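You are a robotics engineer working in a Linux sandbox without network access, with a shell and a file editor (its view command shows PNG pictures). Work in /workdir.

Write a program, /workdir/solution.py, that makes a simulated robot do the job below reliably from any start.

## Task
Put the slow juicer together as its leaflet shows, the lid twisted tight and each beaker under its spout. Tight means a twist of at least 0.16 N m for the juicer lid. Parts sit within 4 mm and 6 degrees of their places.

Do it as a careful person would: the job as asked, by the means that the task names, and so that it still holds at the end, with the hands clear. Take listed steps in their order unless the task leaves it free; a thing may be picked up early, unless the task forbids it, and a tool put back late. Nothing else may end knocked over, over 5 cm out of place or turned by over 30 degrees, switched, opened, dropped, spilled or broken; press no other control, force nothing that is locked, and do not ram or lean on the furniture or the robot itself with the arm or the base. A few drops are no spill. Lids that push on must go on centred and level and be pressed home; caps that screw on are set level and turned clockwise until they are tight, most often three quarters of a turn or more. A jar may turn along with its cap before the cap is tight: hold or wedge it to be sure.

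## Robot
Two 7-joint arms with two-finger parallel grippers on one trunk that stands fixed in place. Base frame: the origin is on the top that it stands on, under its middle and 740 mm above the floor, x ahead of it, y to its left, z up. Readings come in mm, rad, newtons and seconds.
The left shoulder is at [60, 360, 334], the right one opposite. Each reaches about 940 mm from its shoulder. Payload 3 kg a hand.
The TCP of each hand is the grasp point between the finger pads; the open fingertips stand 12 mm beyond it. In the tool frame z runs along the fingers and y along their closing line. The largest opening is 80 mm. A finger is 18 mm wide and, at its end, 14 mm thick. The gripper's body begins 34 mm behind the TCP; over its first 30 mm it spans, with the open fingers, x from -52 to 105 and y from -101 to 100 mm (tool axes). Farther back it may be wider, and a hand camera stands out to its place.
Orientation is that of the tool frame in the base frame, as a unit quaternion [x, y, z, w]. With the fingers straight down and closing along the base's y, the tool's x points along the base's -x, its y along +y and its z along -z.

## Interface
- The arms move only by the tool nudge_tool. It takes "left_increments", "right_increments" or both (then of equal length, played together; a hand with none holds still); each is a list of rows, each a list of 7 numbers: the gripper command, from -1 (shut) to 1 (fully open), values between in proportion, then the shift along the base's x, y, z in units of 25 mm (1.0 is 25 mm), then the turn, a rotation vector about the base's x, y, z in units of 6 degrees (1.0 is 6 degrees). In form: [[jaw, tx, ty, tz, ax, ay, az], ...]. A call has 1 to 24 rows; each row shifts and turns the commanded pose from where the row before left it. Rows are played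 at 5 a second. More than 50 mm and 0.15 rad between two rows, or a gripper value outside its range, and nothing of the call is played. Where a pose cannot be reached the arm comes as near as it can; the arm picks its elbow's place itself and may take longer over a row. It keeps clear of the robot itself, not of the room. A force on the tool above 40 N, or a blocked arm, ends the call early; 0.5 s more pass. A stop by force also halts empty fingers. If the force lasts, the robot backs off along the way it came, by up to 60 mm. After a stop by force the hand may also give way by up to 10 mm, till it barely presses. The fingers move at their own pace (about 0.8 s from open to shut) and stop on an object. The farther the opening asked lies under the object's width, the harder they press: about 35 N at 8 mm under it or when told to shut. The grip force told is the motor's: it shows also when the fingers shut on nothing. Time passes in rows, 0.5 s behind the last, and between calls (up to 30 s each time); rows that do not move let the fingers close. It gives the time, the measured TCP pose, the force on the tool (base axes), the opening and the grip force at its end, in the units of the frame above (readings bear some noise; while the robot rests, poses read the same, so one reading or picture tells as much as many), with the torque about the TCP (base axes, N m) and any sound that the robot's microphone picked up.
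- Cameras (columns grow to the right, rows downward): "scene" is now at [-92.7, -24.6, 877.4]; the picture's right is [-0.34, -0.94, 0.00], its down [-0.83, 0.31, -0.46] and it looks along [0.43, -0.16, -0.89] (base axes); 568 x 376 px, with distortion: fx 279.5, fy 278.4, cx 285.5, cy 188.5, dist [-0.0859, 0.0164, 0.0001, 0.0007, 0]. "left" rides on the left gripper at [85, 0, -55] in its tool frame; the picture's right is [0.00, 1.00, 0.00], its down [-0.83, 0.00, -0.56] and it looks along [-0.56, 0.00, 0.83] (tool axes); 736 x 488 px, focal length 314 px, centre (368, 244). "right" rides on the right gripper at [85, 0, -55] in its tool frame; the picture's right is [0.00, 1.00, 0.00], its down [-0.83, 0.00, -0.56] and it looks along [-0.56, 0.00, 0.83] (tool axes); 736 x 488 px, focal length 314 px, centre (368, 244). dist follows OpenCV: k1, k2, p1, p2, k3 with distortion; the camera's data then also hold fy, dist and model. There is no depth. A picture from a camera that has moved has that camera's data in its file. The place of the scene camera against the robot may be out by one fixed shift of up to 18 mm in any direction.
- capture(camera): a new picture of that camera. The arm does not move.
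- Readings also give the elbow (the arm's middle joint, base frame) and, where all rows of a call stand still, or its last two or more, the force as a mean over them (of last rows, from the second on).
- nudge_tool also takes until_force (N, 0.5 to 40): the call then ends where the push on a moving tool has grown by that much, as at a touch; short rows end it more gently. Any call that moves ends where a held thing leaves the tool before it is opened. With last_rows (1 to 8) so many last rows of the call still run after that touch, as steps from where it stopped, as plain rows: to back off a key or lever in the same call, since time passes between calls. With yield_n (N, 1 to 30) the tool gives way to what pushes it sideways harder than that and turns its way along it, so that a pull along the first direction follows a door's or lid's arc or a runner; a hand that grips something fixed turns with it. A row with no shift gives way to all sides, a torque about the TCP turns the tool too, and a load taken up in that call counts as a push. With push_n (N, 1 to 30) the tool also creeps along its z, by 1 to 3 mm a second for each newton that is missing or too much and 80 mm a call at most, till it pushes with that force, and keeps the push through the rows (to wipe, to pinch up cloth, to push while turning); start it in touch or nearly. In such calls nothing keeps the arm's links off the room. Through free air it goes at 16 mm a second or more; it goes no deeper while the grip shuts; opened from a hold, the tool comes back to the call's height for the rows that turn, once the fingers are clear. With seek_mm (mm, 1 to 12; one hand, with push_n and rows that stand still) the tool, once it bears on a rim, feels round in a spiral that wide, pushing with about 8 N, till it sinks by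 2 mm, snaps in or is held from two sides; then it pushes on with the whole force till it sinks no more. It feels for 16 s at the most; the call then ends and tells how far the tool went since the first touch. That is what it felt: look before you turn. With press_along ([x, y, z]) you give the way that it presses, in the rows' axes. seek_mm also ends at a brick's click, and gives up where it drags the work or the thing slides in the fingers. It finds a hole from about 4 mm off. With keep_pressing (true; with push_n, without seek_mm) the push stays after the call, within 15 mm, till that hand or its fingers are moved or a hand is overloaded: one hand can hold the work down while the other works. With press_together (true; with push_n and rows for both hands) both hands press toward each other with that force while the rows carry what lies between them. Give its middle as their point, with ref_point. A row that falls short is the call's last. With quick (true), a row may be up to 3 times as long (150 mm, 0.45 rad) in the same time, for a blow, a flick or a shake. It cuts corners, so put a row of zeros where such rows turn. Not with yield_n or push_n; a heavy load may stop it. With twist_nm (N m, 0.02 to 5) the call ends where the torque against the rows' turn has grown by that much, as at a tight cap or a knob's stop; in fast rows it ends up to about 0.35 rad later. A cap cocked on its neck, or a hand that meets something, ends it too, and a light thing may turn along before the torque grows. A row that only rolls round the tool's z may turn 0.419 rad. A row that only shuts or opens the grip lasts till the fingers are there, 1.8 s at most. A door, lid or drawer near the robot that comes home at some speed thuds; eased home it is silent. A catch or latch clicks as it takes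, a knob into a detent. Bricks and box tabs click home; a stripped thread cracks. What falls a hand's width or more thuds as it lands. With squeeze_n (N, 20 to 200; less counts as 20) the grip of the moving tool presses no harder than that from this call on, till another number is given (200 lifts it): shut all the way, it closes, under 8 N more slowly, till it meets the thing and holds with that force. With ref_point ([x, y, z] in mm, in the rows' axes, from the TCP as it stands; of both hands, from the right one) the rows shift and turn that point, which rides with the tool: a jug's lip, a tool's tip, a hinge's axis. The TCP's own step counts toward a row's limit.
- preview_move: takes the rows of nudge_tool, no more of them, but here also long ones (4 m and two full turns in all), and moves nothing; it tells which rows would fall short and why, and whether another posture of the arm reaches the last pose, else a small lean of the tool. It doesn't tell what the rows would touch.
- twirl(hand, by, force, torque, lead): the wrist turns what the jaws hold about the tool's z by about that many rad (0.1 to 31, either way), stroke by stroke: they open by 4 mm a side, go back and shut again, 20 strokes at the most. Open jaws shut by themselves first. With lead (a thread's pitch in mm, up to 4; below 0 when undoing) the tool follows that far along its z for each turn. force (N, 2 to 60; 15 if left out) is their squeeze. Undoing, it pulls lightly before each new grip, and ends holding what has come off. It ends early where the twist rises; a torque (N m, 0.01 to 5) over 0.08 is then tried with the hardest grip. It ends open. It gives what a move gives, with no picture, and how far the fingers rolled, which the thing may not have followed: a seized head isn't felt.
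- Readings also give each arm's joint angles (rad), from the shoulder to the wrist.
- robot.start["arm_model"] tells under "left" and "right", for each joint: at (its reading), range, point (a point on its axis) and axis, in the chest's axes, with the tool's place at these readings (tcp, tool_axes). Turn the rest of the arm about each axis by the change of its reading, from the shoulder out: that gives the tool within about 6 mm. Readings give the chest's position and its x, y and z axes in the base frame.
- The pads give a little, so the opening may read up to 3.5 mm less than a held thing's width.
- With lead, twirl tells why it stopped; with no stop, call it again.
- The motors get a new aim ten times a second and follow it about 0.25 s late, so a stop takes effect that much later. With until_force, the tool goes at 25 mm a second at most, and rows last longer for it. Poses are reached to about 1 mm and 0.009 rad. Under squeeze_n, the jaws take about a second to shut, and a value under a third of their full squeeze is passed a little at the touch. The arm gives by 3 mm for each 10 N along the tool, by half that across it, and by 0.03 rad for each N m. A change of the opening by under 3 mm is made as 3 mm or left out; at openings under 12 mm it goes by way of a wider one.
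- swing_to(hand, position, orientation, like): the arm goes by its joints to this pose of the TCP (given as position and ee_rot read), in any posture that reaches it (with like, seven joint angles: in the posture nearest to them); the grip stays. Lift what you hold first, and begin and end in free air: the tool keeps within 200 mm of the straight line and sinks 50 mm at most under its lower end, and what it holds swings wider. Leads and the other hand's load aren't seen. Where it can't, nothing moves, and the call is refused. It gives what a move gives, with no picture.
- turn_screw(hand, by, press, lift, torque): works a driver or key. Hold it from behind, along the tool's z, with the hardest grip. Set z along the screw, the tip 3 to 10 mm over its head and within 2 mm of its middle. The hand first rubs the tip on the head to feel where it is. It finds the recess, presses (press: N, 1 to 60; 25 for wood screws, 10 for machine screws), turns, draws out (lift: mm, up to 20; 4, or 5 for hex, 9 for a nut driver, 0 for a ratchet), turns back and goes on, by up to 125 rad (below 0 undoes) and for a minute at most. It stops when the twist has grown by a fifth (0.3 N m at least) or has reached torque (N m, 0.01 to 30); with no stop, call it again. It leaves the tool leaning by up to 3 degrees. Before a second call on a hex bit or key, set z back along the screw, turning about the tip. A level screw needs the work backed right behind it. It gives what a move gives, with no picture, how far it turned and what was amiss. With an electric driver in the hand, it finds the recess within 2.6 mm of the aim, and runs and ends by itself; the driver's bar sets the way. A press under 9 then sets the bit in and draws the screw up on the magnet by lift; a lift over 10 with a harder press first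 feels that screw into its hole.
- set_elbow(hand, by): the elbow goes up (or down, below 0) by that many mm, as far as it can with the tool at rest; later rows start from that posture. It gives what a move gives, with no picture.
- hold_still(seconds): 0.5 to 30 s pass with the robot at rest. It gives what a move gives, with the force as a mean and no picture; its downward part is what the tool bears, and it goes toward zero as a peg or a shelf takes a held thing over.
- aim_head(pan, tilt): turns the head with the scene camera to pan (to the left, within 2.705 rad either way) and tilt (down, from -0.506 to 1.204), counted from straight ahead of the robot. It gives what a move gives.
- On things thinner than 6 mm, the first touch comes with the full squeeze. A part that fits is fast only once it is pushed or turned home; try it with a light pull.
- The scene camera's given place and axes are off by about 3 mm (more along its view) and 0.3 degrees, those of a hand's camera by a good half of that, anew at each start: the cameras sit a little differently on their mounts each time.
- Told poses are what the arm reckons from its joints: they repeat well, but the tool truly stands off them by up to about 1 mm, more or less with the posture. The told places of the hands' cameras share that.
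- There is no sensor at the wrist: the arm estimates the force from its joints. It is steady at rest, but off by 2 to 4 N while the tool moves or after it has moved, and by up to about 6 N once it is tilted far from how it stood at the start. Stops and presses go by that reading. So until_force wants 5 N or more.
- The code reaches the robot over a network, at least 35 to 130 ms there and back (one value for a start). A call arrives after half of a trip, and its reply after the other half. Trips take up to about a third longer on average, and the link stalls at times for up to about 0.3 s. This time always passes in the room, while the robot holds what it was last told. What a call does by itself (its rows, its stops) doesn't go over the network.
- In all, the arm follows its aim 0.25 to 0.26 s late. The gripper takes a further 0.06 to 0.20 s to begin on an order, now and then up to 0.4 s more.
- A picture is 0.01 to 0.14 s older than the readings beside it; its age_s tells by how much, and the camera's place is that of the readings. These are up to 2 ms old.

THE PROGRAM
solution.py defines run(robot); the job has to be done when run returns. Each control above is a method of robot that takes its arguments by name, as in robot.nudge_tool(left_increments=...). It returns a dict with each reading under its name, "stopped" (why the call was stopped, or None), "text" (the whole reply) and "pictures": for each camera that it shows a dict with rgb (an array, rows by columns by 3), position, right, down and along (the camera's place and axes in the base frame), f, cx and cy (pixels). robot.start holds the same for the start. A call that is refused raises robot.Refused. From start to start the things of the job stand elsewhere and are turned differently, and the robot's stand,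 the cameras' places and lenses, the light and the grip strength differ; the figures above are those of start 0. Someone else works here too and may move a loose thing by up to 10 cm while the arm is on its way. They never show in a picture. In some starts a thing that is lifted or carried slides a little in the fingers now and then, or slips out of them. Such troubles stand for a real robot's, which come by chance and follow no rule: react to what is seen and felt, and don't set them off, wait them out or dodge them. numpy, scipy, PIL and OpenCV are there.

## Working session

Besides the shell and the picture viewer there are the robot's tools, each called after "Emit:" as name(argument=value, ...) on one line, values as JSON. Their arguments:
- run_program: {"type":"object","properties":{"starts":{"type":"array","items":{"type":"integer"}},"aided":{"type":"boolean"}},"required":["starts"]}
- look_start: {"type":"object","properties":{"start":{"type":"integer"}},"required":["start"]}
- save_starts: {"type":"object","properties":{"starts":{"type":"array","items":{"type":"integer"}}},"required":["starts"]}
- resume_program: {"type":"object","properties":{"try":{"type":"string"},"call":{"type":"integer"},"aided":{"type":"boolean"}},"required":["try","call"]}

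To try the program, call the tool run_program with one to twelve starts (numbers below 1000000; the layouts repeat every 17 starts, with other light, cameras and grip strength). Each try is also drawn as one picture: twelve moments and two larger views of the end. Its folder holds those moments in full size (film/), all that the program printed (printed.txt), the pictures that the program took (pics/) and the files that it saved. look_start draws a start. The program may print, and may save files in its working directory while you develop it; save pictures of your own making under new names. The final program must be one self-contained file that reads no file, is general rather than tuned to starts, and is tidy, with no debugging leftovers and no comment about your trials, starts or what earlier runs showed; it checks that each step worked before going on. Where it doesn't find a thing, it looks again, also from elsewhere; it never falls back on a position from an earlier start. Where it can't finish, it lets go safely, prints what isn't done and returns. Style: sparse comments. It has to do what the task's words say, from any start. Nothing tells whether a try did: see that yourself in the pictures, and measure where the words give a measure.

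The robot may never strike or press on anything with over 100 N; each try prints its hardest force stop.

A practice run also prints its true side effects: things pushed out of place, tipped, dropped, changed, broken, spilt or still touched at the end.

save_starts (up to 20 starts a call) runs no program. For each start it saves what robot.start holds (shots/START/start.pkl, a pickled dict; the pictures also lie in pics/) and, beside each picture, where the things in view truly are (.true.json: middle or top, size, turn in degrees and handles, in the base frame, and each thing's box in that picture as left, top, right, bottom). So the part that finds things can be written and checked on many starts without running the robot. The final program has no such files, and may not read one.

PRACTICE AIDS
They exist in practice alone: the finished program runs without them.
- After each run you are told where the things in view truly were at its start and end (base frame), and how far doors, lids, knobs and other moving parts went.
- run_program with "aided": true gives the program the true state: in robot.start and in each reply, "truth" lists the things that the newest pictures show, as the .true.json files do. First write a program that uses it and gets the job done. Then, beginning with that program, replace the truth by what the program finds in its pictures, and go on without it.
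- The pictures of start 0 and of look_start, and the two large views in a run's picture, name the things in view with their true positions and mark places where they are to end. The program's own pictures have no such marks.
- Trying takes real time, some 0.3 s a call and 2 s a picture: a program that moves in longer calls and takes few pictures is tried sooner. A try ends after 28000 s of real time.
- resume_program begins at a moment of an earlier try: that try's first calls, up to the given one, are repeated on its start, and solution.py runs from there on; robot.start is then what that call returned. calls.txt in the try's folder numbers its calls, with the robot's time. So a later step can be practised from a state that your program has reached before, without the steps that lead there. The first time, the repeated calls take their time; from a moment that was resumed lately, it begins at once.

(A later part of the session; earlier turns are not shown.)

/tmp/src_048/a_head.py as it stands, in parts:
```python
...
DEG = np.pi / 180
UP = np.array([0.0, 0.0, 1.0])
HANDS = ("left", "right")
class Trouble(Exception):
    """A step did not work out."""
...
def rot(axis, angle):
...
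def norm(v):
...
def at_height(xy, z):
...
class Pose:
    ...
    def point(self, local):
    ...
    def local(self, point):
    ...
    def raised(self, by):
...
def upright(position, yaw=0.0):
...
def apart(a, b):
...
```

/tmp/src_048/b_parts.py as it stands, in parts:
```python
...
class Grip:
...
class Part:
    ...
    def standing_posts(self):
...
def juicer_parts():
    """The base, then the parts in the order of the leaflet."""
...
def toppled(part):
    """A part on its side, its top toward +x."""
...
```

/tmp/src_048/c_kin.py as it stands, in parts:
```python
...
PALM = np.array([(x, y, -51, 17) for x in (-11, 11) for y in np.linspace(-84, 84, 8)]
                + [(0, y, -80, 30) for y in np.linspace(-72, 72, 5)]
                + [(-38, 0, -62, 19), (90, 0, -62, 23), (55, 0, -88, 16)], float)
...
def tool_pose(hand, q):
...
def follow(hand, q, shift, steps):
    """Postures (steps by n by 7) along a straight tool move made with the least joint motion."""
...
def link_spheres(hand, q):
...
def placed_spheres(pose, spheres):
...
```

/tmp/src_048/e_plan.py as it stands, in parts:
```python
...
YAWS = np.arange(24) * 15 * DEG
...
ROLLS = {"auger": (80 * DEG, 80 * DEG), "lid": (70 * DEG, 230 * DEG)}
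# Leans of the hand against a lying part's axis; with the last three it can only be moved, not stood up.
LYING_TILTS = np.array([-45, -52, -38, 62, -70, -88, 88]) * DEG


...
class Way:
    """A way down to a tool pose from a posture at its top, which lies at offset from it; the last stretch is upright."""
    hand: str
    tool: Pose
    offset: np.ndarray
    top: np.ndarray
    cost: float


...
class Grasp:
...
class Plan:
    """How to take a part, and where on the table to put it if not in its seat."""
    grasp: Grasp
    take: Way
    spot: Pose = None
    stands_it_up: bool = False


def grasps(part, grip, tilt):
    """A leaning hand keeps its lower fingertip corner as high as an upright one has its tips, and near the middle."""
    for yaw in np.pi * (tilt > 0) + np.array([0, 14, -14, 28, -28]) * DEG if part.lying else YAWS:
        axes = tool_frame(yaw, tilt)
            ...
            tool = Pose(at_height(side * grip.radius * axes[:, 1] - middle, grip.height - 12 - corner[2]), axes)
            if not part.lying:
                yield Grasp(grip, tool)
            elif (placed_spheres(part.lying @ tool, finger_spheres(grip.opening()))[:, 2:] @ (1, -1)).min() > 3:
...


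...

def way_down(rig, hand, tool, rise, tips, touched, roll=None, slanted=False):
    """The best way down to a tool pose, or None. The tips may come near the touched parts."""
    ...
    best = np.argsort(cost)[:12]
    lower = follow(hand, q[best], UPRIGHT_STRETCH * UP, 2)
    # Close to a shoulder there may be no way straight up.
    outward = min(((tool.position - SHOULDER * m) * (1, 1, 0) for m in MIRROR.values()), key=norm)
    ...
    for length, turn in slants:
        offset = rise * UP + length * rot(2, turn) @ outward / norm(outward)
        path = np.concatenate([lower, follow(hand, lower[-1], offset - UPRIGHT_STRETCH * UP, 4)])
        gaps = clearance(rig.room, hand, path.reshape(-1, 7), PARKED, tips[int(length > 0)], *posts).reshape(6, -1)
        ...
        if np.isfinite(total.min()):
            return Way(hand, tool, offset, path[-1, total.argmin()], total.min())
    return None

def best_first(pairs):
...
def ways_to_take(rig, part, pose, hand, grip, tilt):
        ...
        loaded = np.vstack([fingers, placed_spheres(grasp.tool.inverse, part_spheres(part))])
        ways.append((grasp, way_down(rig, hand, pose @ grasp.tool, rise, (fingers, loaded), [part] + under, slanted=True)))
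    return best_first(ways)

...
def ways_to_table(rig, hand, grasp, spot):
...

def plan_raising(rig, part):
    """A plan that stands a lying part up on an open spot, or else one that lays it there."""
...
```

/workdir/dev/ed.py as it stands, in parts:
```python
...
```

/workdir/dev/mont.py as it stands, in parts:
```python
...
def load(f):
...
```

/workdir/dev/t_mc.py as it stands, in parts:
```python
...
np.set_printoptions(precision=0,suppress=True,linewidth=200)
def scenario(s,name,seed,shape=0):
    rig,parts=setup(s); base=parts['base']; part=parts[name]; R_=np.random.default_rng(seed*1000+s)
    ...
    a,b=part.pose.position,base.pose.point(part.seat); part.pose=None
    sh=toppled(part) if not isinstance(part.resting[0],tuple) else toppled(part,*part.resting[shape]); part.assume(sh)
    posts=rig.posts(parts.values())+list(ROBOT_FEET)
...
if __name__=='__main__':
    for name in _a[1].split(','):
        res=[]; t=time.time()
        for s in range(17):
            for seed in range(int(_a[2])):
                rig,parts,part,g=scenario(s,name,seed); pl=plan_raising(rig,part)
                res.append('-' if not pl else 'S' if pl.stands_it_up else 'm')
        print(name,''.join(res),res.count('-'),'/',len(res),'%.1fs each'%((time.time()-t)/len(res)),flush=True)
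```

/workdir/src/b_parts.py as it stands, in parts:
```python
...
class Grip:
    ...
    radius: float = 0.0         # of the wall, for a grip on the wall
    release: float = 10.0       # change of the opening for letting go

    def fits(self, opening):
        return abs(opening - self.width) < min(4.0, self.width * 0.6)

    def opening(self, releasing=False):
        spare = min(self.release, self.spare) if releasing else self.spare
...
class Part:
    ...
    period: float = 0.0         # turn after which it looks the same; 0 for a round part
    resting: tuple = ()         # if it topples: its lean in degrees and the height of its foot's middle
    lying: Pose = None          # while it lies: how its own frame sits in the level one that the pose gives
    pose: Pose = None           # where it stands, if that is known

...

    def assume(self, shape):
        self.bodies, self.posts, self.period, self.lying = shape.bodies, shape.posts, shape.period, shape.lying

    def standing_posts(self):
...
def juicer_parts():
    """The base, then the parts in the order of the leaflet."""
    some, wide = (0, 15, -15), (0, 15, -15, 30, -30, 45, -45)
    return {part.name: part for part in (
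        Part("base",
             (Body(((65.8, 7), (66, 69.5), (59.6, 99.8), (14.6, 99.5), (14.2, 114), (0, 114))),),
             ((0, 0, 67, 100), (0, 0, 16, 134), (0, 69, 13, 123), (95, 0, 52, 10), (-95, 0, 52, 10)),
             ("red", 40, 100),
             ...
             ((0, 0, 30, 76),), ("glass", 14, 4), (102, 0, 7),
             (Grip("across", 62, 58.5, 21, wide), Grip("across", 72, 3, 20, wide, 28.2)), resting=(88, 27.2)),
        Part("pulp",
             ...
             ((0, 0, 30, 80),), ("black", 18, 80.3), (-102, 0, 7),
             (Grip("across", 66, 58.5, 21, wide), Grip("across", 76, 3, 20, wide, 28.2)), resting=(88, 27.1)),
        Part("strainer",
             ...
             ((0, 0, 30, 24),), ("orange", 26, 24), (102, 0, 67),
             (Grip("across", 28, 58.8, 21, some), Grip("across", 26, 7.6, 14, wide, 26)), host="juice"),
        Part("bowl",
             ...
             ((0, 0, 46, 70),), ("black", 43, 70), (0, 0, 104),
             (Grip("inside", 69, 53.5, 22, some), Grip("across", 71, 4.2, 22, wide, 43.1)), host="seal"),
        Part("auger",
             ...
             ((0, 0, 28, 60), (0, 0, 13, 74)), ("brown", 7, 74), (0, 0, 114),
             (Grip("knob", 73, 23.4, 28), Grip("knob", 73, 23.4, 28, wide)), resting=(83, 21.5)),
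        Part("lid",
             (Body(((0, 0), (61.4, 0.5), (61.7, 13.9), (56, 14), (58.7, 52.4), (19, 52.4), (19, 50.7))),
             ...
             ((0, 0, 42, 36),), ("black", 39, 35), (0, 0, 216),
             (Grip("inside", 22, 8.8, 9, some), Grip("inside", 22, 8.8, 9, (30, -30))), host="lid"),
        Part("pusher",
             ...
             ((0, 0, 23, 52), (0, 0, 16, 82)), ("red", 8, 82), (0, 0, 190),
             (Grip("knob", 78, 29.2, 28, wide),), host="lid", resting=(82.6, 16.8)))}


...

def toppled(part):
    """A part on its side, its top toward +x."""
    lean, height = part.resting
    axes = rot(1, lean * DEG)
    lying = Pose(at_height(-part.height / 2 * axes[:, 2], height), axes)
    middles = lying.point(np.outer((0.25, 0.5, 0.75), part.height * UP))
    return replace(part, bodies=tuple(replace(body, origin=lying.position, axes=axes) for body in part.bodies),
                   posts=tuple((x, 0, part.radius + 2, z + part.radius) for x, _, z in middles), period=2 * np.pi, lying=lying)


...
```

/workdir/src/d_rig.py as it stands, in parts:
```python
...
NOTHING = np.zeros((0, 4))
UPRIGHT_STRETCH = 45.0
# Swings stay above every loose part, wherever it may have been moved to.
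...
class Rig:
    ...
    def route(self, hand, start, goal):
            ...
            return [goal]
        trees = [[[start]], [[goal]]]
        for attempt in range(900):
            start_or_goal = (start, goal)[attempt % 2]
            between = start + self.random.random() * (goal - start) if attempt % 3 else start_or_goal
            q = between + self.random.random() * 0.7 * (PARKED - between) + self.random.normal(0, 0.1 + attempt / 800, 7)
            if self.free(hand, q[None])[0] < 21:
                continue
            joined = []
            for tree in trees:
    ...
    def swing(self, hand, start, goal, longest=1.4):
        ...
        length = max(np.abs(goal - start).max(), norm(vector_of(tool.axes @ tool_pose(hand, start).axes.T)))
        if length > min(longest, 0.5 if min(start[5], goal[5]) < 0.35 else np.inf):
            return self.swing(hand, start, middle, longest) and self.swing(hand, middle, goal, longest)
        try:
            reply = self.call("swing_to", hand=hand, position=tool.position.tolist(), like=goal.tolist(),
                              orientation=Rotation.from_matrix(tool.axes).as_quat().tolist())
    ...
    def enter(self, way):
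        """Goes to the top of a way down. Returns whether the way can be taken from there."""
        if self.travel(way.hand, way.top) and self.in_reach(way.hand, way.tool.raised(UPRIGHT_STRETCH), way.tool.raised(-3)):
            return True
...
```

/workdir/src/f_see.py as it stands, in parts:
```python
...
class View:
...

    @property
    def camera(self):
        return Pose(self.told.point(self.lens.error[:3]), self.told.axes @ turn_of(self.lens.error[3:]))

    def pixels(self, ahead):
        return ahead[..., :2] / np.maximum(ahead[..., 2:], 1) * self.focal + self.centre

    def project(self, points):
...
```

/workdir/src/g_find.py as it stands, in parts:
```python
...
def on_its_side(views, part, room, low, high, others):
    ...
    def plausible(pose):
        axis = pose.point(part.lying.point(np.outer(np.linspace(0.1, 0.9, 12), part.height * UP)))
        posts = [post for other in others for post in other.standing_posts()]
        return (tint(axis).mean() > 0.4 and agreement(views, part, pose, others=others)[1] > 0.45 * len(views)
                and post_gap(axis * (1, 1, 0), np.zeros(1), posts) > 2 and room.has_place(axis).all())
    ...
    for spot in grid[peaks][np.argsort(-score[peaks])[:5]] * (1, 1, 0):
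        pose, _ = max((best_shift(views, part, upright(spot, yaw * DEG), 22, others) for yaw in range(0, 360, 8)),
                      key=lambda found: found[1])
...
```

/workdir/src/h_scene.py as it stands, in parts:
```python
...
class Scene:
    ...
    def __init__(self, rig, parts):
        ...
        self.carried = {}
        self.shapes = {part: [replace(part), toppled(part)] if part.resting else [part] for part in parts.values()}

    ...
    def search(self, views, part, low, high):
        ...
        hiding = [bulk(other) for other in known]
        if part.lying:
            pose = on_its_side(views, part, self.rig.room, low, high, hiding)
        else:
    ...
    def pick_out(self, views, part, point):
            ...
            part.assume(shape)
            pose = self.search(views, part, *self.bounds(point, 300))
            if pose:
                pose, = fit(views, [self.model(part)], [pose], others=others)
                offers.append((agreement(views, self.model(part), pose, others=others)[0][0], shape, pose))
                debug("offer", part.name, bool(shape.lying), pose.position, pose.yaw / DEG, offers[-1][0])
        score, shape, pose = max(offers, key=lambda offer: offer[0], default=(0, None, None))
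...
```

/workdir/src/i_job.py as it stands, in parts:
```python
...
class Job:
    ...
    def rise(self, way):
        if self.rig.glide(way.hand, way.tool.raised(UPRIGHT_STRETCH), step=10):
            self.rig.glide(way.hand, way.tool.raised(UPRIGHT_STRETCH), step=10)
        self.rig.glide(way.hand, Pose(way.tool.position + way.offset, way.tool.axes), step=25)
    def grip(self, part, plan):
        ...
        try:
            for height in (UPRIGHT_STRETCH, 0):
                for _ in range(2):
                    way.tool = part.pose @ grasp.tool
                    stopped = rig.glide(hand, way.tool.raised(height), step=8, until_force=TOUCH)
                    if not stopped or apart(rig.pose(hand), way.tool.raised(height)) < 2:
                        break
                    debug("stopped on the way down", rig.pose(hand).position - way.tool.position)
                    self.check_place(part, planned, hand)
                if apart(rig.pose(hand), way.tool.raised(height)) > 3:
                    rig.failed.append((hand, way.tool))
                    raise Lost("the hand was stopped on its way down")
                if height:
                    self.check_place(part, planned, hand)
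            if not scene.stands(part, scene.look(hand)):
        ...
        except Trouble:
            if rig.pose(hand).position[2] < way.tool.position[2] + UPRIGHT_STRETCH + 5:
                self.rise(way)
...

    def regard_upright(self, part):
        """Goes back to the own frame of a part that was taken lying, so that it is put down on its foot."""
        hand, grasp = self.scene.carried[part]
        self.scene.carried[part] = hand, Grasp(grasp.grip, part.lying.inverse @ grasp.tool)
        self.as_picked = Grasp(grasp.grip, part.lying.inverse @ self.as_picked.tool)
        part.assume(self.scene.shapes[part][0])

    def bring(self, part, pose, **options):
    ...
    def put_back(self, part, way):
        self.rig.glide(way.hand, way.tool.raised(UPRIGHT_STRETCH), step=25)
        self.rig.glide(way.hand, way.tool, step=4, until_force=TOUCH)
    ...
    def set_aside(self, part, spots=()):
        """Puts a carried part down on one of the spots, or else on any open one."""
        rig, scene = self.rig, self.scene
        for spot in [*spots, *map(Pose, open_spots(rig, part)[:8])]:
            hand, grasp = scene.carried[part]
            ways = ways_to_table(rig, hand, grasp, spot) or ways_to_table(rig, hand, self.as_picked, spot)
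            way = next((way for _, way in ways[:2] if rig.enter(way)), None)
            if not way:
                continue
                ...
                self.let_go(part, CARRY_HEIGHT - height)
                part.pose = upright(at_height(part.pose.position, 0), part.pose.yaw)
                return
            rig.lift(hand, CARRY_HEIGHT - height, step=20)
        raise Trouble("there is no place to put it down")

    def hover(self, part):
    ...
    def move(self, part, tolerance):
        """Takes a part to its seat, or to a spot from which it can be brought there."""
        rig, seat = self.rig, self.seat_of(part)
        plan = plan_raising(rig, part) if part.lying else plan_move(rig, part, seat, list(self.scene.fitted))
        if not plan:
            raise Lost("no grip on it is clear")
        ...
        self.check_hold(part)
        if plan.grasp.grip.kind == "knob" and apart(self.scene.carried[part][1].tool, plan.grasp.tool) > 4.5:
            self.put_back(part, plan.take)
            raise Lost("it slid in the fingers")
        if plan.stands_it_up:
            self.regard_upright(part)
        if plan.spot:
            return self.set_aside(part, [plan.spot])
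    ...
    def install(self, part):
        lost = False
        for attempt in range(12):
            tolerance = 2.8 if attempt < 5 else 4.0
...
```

View /tmp/show.png

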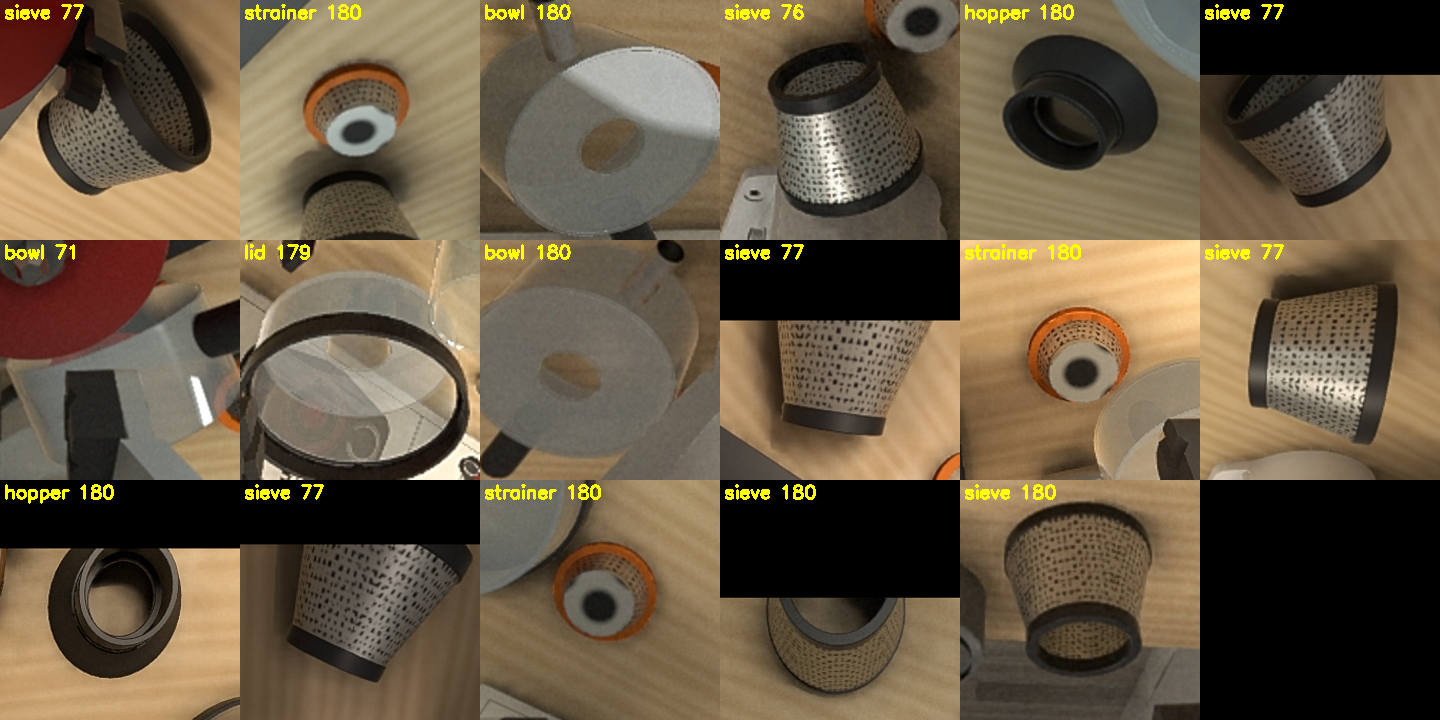

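```bash
cd /workdir && python - <<'E'
exec(open('/workdir/dev/ed.py').read())
# ---- parts
sub('b_parts','''    resting: tuple = ()         # if it topples: its lean in degrees and the height of its foot's middle
    lying: Pose = None          # while it lies: how its own frame sits in the level one that the pose gives
''','''    fallen: tuple = ()          # (lean in degrees, height of its foot's middle, grips); without grips it can't rest so
    lying: Pose = None          # while it lies: how its own frame sits in the level one that the pose gives
''')
sub('b_parts','''    def assume(self, shape):
        self.bodies, self.posts, self.period, self.lying = shape.bodies, shape.posts, shape.period, shape.lying
''','''    @property
    def on_side(self):
        return bool(self.lying and self.period)

    def assume(self, shape):
        vars(self).update(vars(shape), pose=self.pose)
''')
sub('b_parts','''    release: float = 10.0       # change of the opening for letting go

    def fits(self, opening):
        return abs(opening - self.width) < min(4.0, self.width * 0.6)
''','''    release: float = 10.0       # change of the opening for letting go
    slack: float = 4.0          # how far the opening may differ from the width

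    def fits(self, opening):
        return abs(opening - self.width) < min(self.slack, self.width * 0.6)
''')
sub('b_parts','''    some, wide = (0, 15, -15), (0, 15, -15, 30, -30, 45, -45)
''','''    some, wide = (0, 15, -15), (0, 15, -15, 30, -30, 45, -45)
    from_top, from_foot = (-45, -52, -38, 62, -70, -88, 88), (-88, 88, -110, 110, 130)
    beaker = ((88, 27.2, (Grip("across", 63, 58.5, 21, from_top), Grip("across", 35, 56, 23, from_foot))),
              (180, 78, (Grip("across", 65, 56, 23, (-38, -45)),)))
''')
sub('b_parts',', resting=(88, 27.2))',', fallen=beaker)')
sub('b_parts',', resting=(88, 27.1))',', fallen=beaker)')
sub('b_parts','''Grip("across", 26, 7.6, 14, wide, 26)), host="juice"),''','''Grip("across", 26, 7.6, 14, wide, 26)), host="juice",
             fallen=((78, 37, ()), (180, 24, (Grip("across", 25, 42, 30, (-32, -28), release=30, slack=6),)))),''')
sub('b_parts','''Grip("across", 71, 4.2, 22, wide, 43.1)), host="seal"),''','''Grip("across", 71, 4.2, 22, wide, 43.1)), host="seal",
             fallen=((76.5, 30.7, (Grip("inside", 69, 53.5, 22, (-35, -28, -45, 45)), Grip("across", 14, 64, 16, (-95, 110, 125)))),
                     (180, 70, (Grip("across", 70, 63.5, 16, (-38, -45)),)))),''')
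sub('b_parts','''Grip("knob", 73, 23.4, 28, wide)), resting=(83, 21.5)),''','''Grip("knob", 73, 23.4, 28, wide)),
             fallen=((83, 21.5, (Grip("knob", 73, 23.4, 28, from_top), Grip("across", 35, 48, 30, from_foot, slack=11))),)),''')
sub('b_parts','''Grip("inside", 22, 8.8, 9, (30, -30))), host="lid"),''','''Grip("inside", 22, 8.8, 9, (30, -30))), host="lid",
             fallen=((66, 23.6, (Grip("inside", 22, 8.8, 9, (-12, -20, -30, 30)), Grip("across", 14, 52, 24, (100, 115)))),
                     (82, 36.5, ()), (180, 36, (Grip("across", 38, 52, 24, (-34, -30)),)))),''')
sub('b_parts','''host="lid", resting=(82.6, 16.8)))}''','''host="lid",
             fallen=((82.6, 16.8, (Grip("knob", 78, 29.2, 28, from_top), Grip("across", 32, 34.4, 30, from_foot))),)))}''')
sub('b_parts','''def toppled(part):
    """A part on its side, its top toward +x."""
    lean, height = part.resting
    axes = rot(1, lean * DEG)
    lying = Pose(at_height(-part.height / 2 * axes[:, 2], height), axes)
''','''def toppled(part, lean, height, grips):
    """A part upside down, or on its side with its top toward +x."""
    axes = rot(1, lean * DEG)
    if lean == 180:
        colour, radius, level = part.patch
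        lying = Pose(part.height * UP, axes)
        return replace(part, bodies=tuple(replace(body, section=tuple((r, part.height - h) for r, h in body.section))
                                          for body in part.bodies),
                       patch=(colour, radius, part.height - level), grips=grips, lying=lying)
    lying = Pose(at_height(-part.height / 2 * axes[:, 2], height), axes)
''')
sub('b_parts','''                   posts=tuple((x, 0, part.radius + 2, z + part.radius) for x, _, z in middles), period=2 * np.pi, lying=lying)''',
'''                   posts=tuple((x, 0, part.radius + 2, z + part.radius) for x, _, z in middles),
                   period=2 * np.pi, grips=grips, lying=lying)''')
# ---- planning
sub('e_plan','''# Leans of the hand against a lying part's axis; with the last three it can only be moved, not stood up.
LYING_TILTS = np.array([-45, -52, -38, 62, -70, -88, 88]) * DEG
''','')
sub('e_plan','''    """A way down to a tool pose from a posture at its top, which lies at offset from it; the last stretch is upright."""
    hand: str
    tool: Pose
    offset: np.ndarray
    top: np.ndarray
    cost: float
''','''    """A way down to a tool pose from a posture at its top. stretch and offset lead to its one bend and to its top."""
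    hand: str
    tool: Pose
    stretch: np.ndarray
    offset: np.ndarray
    top: np.ndarray
    cost: float

    @property
    def bend(self):
        return Pose(self.tool.position + self.stretch, self.tool.axes)
''')
sub('e_plan','''    """How to take a part, and where on the table to put it if not in its seat."""
    grasp: Grasp
    take: Way
    spot: Pose = None
    stands_it_up: bool = False
''','''    """How to take a part, where on the table to put it if not in its seat, and in which other shape."""
    grasp: Grasp
    take: Way
    spot: Pose = None
    shape: Part = None
''')
sub('e_plan','''np.array([0, 14, -14, 28, -28]) * DEG if part.lying else YAWS:''','''np.array([0, 16, -16, 32, -32]) * DEG if part.on_side else YAWS:''')
sub('e_plan','''            if not part.lying:
                yield Grasp(grip, tool)''','''            if not part.on_side:
                yield Grasp(grip, tool)''')
sub('e_plan','''roll=None, slanted=False):''','''roll=None, slanted=False, heading=UP):''')
sub('e_plan','''    lower = follow(hand, q[best], UPRIGHT_STRETCH * UP, 2)
''','''    stretch = LAST_STRETCH * heading
    lower = follow(hand, q[best], stretch, 2)
''')
sub('e_plan','offset - UPRIGHT_STRETCH * UP, 4)','offset - stretch, 4)')
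sub('e_plan','''        offset = rise * UP + length * rot(2, turn) @ outward / norm(outward)''','''        offset = at_height(stretch + length * rot(2, turn) @ outward / norm(outward), rise)''')
sub('e_plan','Way(hand, tool, offset,','Way(hand, tool, stretch, offset,')
sub('e_plan','''        ways.append((grasp, way_down(rig, hand, pose @ grasp.tool, rise, (fingers, loaded), [part] + under, slanted=True)))
''','''        tool = pose @ grasp.tool
        heading = -tool.axes[:, 2] if part.on_side else UP
        ways.append((grasp, way_down(rig, hand, tool, rise, (fingers, loaded), [part] + under, slanted=True, heading=heading)))
''')
s=open('/workdir/src/e_plan.py').read()
s=s[:s.index('def plan_raising')]+'''def turned_into(shape, part, grasp):
    """A grasp on a lying part in the frame of another of its shapes, the hand leaning away from the part's top."""
    if shape.lying is part.lying:
        return grasp
    tool = part.lying.inverse @ grasp.tool
    tool = upright((0, 0, 0), -np.arctan2(tool.axes[1, 2], tool.axes[0, 2])) @ tool
    return Grasp(grasp.grip, shape.lying @ tool if shape.lying else tool)


def plan_raising(rig, part, shapes):
    """A plan that turns a lying part as far toward upright as it goes, or else one that lays it on an open spot."""
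    takes = best_first(pair for hand in HANDS for grip in part.grips for tilt in np.array(grip.tilts) * DEG
                       for pair in ways_to_take(rig, part, part.pose, hand, grip, tilt))
    spots = open_spots(rig, part)[:6]
    for shape in shapes:
        for grasp, take in takes:
            held = turned_into(shape, part, grasp)
            if held.tool.axes[2, 2] < -0.3 and placed_spheres(held.tool, PALM)[:, 2:].dot((1, -1)).min() > 2:
                for spot in spots:
                    if any(put.cost < 7 for _, put in ways_to_table(rig, take.hand, held, Pose(spot))):
                        return Plan(grasp, take, Pose(spot), shape)
        if shape.lying is part.lying:
            return None
'''
open('/workdir/src/e_plan.py','w').write(s)
# ---- rig
sub('d_rig','UPRIGHT_STRETCH = 45.0','LAST_STRETCH = 45.0')
sub('d_rig','way.tool.raised(UPRIGHT_STRETCH), way.tool.raised(-3))','way.bend, way.tool.raised(-3))')
sub('d_rig','''        if length > min(longest, 0.5 if min(start[5], goal[5]) < 0.35 else np.inf):
            return self.swing(hand, start, middle, longest) and self.swing(hand, middle, goal, longest)
        try:
''','''        loaded = len(self.load[hand]) > 0
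        if length > min(longest, 0.35 if loaded else 0.5 if min(start[5], goal[5]) < 0.35 else np.inf):
            return self.swing(hand, start, middle, longest) and self.swing(hand, middle, goal, longest)
        # A load goes at a slow pace wherever the elbow has room to stray; the swing then only restores the posture.
        if loaded and self.room.gap(*link_spheres(hand, np.array([start, goal]))).min() > 60:
            stopped = self.glide(hand, tool, step=18, turn_step=0.08)
            if stopped:
                raise Trouble(f"the {hand} arm {stopped}")
        try:
''')
sub('d_rig','''            if self.free(hand, q[None])[0] < 21:
                continue
''','''            if self.free(hand, q[None])[0] < 21 or tool_pose(hand, q).position[2] > ceiling + attempt / 2:
                continue
''')
sub('d_rig','''        trees = [[[start]], [[goal]]]
''','''        trees = [[[start]], [[goal]]]
        ceiling = max(tool_pose(hand, q).position[2] for q in (start, goal)) + (30 if len(self.load[hand]) else 1000)
''')
# ---- finding
sub('g_find','''        axis = pose.point(part.lying.point(np.outer(np.linspace(0.1, 0.9, 12), part.height * UP)))
        posts = [post for other in others for post in other.standing_posts()]
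        return (tint(axis).mean() > 0.4 and agreement''','''        axis = (pose @ part.lying).point(np.outer(np.linspace(0.1, 0.9, 12), part.height * UP))
        ring = (pose @ part.lying).point(circle(*part.patch[1:], 5)[:, :3])
        posts = [post for other in others for post in other.standing_posts()]
        return (max(tint(axis).mean(), tint(ring).mean()) > 0.4
                and agreement''')
sub('g_find','''upright(spot, yaw * DEG), 22, others)''','''upright(spot, yaw * DEG), part.radius / 2, others)''')
sub('h_scene','''        self.shapes = {part: [replace(part), toppled(part)] if part.resting else [part] for part in parts.values()}''',
'''        self.shapes = {part: [replace(part), *(toppled(part, *how) for how in part.fallen)] for part in parts.values()}''')
sub('h_scene','''        if part.lying:
            pose = on_its_side''','''        if part.on_side:
            pose = on_its_side''')
sub('h_scene','''            pose = self.search(views, part, *self.bounds(point, 300))
''','''            pose = None if part.lying and not part.grips else self.search(views, part, *self.bounds(point, 300))
''')
sub('h_scene','bool(shape.lying), pose.position','shape.lying and shape.lying.lean / DEG, pose.position')
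# ---- job
sub('i_job','''        if self.rig.glide(way.hand, way.tool.raised(UPRIGHT_STRETCH), step=10):
            self.rig.glide(way.hand, way.tool.raised(UPRIGHT_STRETCH), step=10)''','''        if self.rig.glide(way.hand, way.bend, step=10):
            self.rig.glide(way.hand, way.bend, step=10)''')
sub('i_job','''            for height in (UPRIGHT_STRETCH, 0):
                for _ in range(2):
                    way.tool = part.pose @ grasp.tool
                    stopped = rig.glide(hand, way.tool.raised(height), step=8, until_force=TOUCH)
                    if not stopped or apart(rig.pose(hand), way.tool.raised(height)) < 2:
                        break
''','''            for last in (False, True):
                for _ in range(2):
                    way.tool = part.pose @ grasp.tool
                    goal = way.tool if last else way.bend
                    if not rig.glide(hand, goal, step=8, until_force=TOUCH) or apart(rig.pose(hand), goal) < 2:
                        break
''')
sub('i_job','''                if apart(rig.pose(hand), way.tool.raised(height)) > 3:''','''                if apart(rig.pose(hand), goal) > 3:''')
sub('i_job','''                if height:
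                    self.check_place''','''                if not last:
                    self.check_place''')
sub('i_job','way.tool.position[2] + UPRIGHT_STRETCH + 5:','way.bend.position[2] + 5:')
sub('i_job','''    def regard_upright(self, part):
        """Goes back to the own frame of a part that was taken lying, so that it is put down on its foot."""
        hand, grasp = self.scene.carried[part]
        self.scene.carried[part] = hand, Grasp(grasp.grip, part.lying.inverse @ grasp.tool)
        self.as_picked = Grasp(grasp.grip, part.lying.inverse @ self.as_picked.tool)
        part.assume(self.scene.shapes[part][0])
''','''    def regard_as(self, part, shape):
        """Takes a carried part for another of its shapes, so that it is put down that way."""
        hand, grasp = self.scene.carried[part]
        self.scene.carried[part] = hand, turned_into(shape, part, grasp)
        self.as_picked = turned_into(shape, part, self.as_picked)
        part.assume(shape)
''')
sub('i_job','way.tool.raised(UPRIGHT_STRETCH), step=25)','way.bend, step=25)')
sub('i_job','''        rig, seat = self.rig, self.seat_of(part)
        plan = plan_raising(rig, part) if part.lying else plan_move(rig, part, seat, list(self.scene.fitted))
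''','''        rig, scene = self.rig, self.scene
        if part.lying:
            plan = plan_raising(rig, part, scene.shapes[part])
        else:
            plan = plan_move(rig, part, self.seat_of(part), list(scene.fitted))
''')
sub('i_job','apart(self.scene.carried[part][1].tool, plan.grasp.tool) > 4.5','apart(scene.carried[part][1].tool, plan.grasp.tool) > 4.5')
sub('i_job','''        if plan.stands_it_up:
            self.regard_upright(part)
''','''        if plan.shape:
            self.regard_as(part, plan.shape)
''')
sub('i_job','''                part.pose = upright(at_height(part.pose.position, 0), part.pose.yaw)
                return
''','''                part.pose = upright(at_height(part.pose.position, 0), part.pose.yaw)
                if part.lying:
                    scene.find(part, part.pose.position)
                return
''')
sub('i_job','for attempt in range(12):','for attempt in range(14):')
E
grep -n "UPRIGHT_STRETCH\|resting\|stands_it_up" src/[a-i]_*.py; ./b.sh
python - <<'E'
import re
s=open('/workdir/dev/t_mc.py').read()
s=s.replace("sh=toppled(part) if not isinstance(part.resting[0],tuple) else toppled(part,*part.resting[shape]); part.assume(sh)","part.shapes=[replace(part)]+[toppled(part,*h) for h in part.fallen]; sh=part.shapes; part.assume(sh[shape]); part.shapes=sh")
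s=s.replace("shape=0):","shape=1):").replace("""    for name in _a[1].split(','):
""","""    for name in _a[1].split(','):
        shape=-1 if name[-1]=='!' else 1; name=name.rstrip('!')
""").replace("scenario(s,name,seed); pl=plan_raising(rig,part)","scenario(s,name,seed,shape); pl=plan_raising(rig,part,part.shapes)").replace("'S' if pl.stands_it_up else 'm'","'m' if pl.shape.lying is part.lying else str(part.shapes.index(pl.shape))")
open('/workdir/dev/t_mc.py','w').write(s)
E
(OMP_NUM_THREADS=1 python dev/t_mc.py 'pulp,juice,sieve,sieve!,pulp!' 3 & OMP_NUM_THREADS=1 python dev/t_mc.py 'auger,pusher,hopper,hopper!,strainer!' 3; wait)
```

```text
built
pulp m000m--m00-mmmm-0-m0-0mmm0m00-0000m00m0-mmmm-0m-0m0 10 / 51 0.7s each
auger -m0m000m0000m0-0m-00-00m0m0000mmm-0m0-000000000-m-m 8 / 51 1.0s each
juice 0mm0-m-00m000-m--mm0-0mmm000-0mm0-0-0m--000--0mm0-0 14 / 51 0.6s each
sieve --------------------------------------------------- 51 / 51 0.2s each
pusher 000m000-0-0m0000000mmmmm00000mmmmm0m000-0000000m00m 3 / 51 0.9s each
hopper --------------------------------------------------- 51 / 51 0.1s each
sieve 1111111111111111111-1111111111111-1-11111-111111111 4 / 51 0.8s each
hopper 222222222222222222222222222222222222222222222222222 0 / 51 1.0s each
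pulp 1111111-1111111111111111111111111111111-11111111111 2 / 51 1.0s each
strainer -11mmm111m--m1111-11-1111-1--1111-11111-1111111111- 11 / 51 0.9s each
```

```bash
cd /workdir && cat > dev/t_palm.py <<'E'
import sys; sys.path.insert(0,'/workdir/dev')
from lib import *
np.set_printoptions(precision=0,suppress=True,linewidth=200)
for p in juicer_parts().values():
    for how in p.fallen:
        sh=toppled(p,*how); pts=[]
        for b in p.bodies:
            for (r0,h0),(r1,h1) in zip(b.section,b.section[1:]):
                for t in np.linspace(0,1,12): pts.append(circle(r0+t*(r1-r0)+.1,h0+t*(h1-h0),2)[:,:3])
        pts=sh.lying.point(np.vstack(pts))
        for g in sh.grips:
            out=[]
            for tilt in g.tilts:
                G=list(grasps(sh,g,tilt*DEG))
                if not G: out.append(f'{tilt}:table'); continue
                T=G[0].tool; L=T.local(pts); k=(L[:,0]>-52)&(L[:,0]<105)
                pad=(np.abs(L[:,0])<9)&(L[:,2]<12)&(L[:,2]>-8)
                w=2*np.abs(L[pad,1]).max() if pad.any() else 0
                back=(np.abs(L[:,0])<9)&(L[:,2]<=-8)&(L[:,2]>-20); wb=2*np.abs(L[back,1]).max() if back.any() else 0
                out.append(f'{tilt}:palm{34+L[k,2].min():.0f}/w{w:.0f},{wb:.0f}/z{T.position[2]:.0f}/n{len(G)}')
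            print(p.name,how[0],g.kind,g.width,' '.join(out))
E
python dev/t_palm.py
```

```text
juice 88 across 58.5 -45:palm7/w60,59/z32/n3 -52:palm7/w59,59/z33/n3 -38:palm9/w60,59/z31/n3 62:palm6/w59,57/z34/n3 -70:palm7/w59,53/z35/n3 -88:palm10/w59,51/z36/n3 88:palm10/w59,51/z36/n3
juice 88 across 56 -88:palm9/w57,49/z35/n3 88:palm9/w57,49/z35/n3 -110:palm6/w57,49/z36/n3 110:palm6/w57,49/z36/n3 130:palm5/w57,51/z35/n3
juice 180 across 56 -38:palm13/w56,53/z68/n24 -45:palm12/w56,52/z68/n24
pulp 88 across 58.5 -45:palm5/w59,59/z32/n3 -52:palm4/w59,57/z33/n3 -38:palm6/w59,59/z31/n3 62:palm5/w59,56/z34/n3 -70:palm6/w59,54/z35/n3 -88:palm10/w59,50/z36/n3 88:palm10/w59,50/z36/n3
pulp 88 across 56 -88:palm9/w57,48/z35/n3 88:palm9/w57,48/z35/n3 -110:palm7/w57,47/z36/n3 110:palm7/w57,47/z36/n3 130:palm5/w56,51/z35/n3
pulp 180 across 56 -38:palm10/w56,54/z68/n24 -45:palm9/w56,54/z68/n24
strainer 180 across 42 -32:palm28/w44,0/z28/n24 -28:palm29/w44,0/z28/n24
sieve 76.5 inside 53.5 -35:palm11/w91,0/z49/n5 -28:palm15/w91,0/z48/n5 -45:palm5/w91,0/z50/n5 45:palm5/w91,0/z50/n5
sieve 76.5 across 64 -95:palm3/w67,56/z40/n3 110:palm9/w65,57/z40/n3 125:palm13/w65,55/z39/n3
sieve 180 across 63.5 -38:palm18/w64,0/z73/n24 -45:palm16/w64,0/z73/n24
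auger 83 knob 23.4 -45:palm29/w24,0/z34/n5 -52:palm28/w24,0/z34/n5 -38:palm29/w24,0/z33/n5 62:palm28/w24,0/z35/n5 -70:palm27/w24,0/z36/n5 -88:palm21/w24,0/z37/n5 88:palm21/w24,0/z37/n5
auger 83 across 48 -88:palm19/w41,26/z32/n3 88:palm19/w41,26/z32/n3 -110:palm13/w41,30/z32/n3 110:palm13/w41,30/z32/n3 130:palm10/w41,36/z31/n3
hopper 66 inside 8.8 -12:palm13/w77,84/z32/n5 -20:palm9/w80,84/z33/n5 -30:palm4/w83,84/z35/n5 30:palm4/w83,84/z35/n5
hopper 66 across 52 100:palm5/w55,43/z34/n3 115:palm15/w55,43/z33/n3
hopper 180 across 52 -34:palm25/w52,0/z41/n24 -30:palm26/w52,0/z41/n24
pusher 82.6 knob 29.2 -45:palm25/w31,14/z30/n3 -52:palm24/w31,14/z31/n3 -38:palm26/w31,0/z29/n3 62:palm24/w31,17/z32/n3 -70:palm24/w31,14/z32/n3 -88:palm19/w31,10/z33/n3 88:palm19/w31,10/z33/n3
pusher 82.6 across 34.4 -88:palm17/w35,16/z27/n3 88:palm17/w35,16/z27/n3 -110:palm17/w34,22/z27/n3 110:palm17/w34,22/z27/n3 130:palm15/w34,28/z27/n1
```

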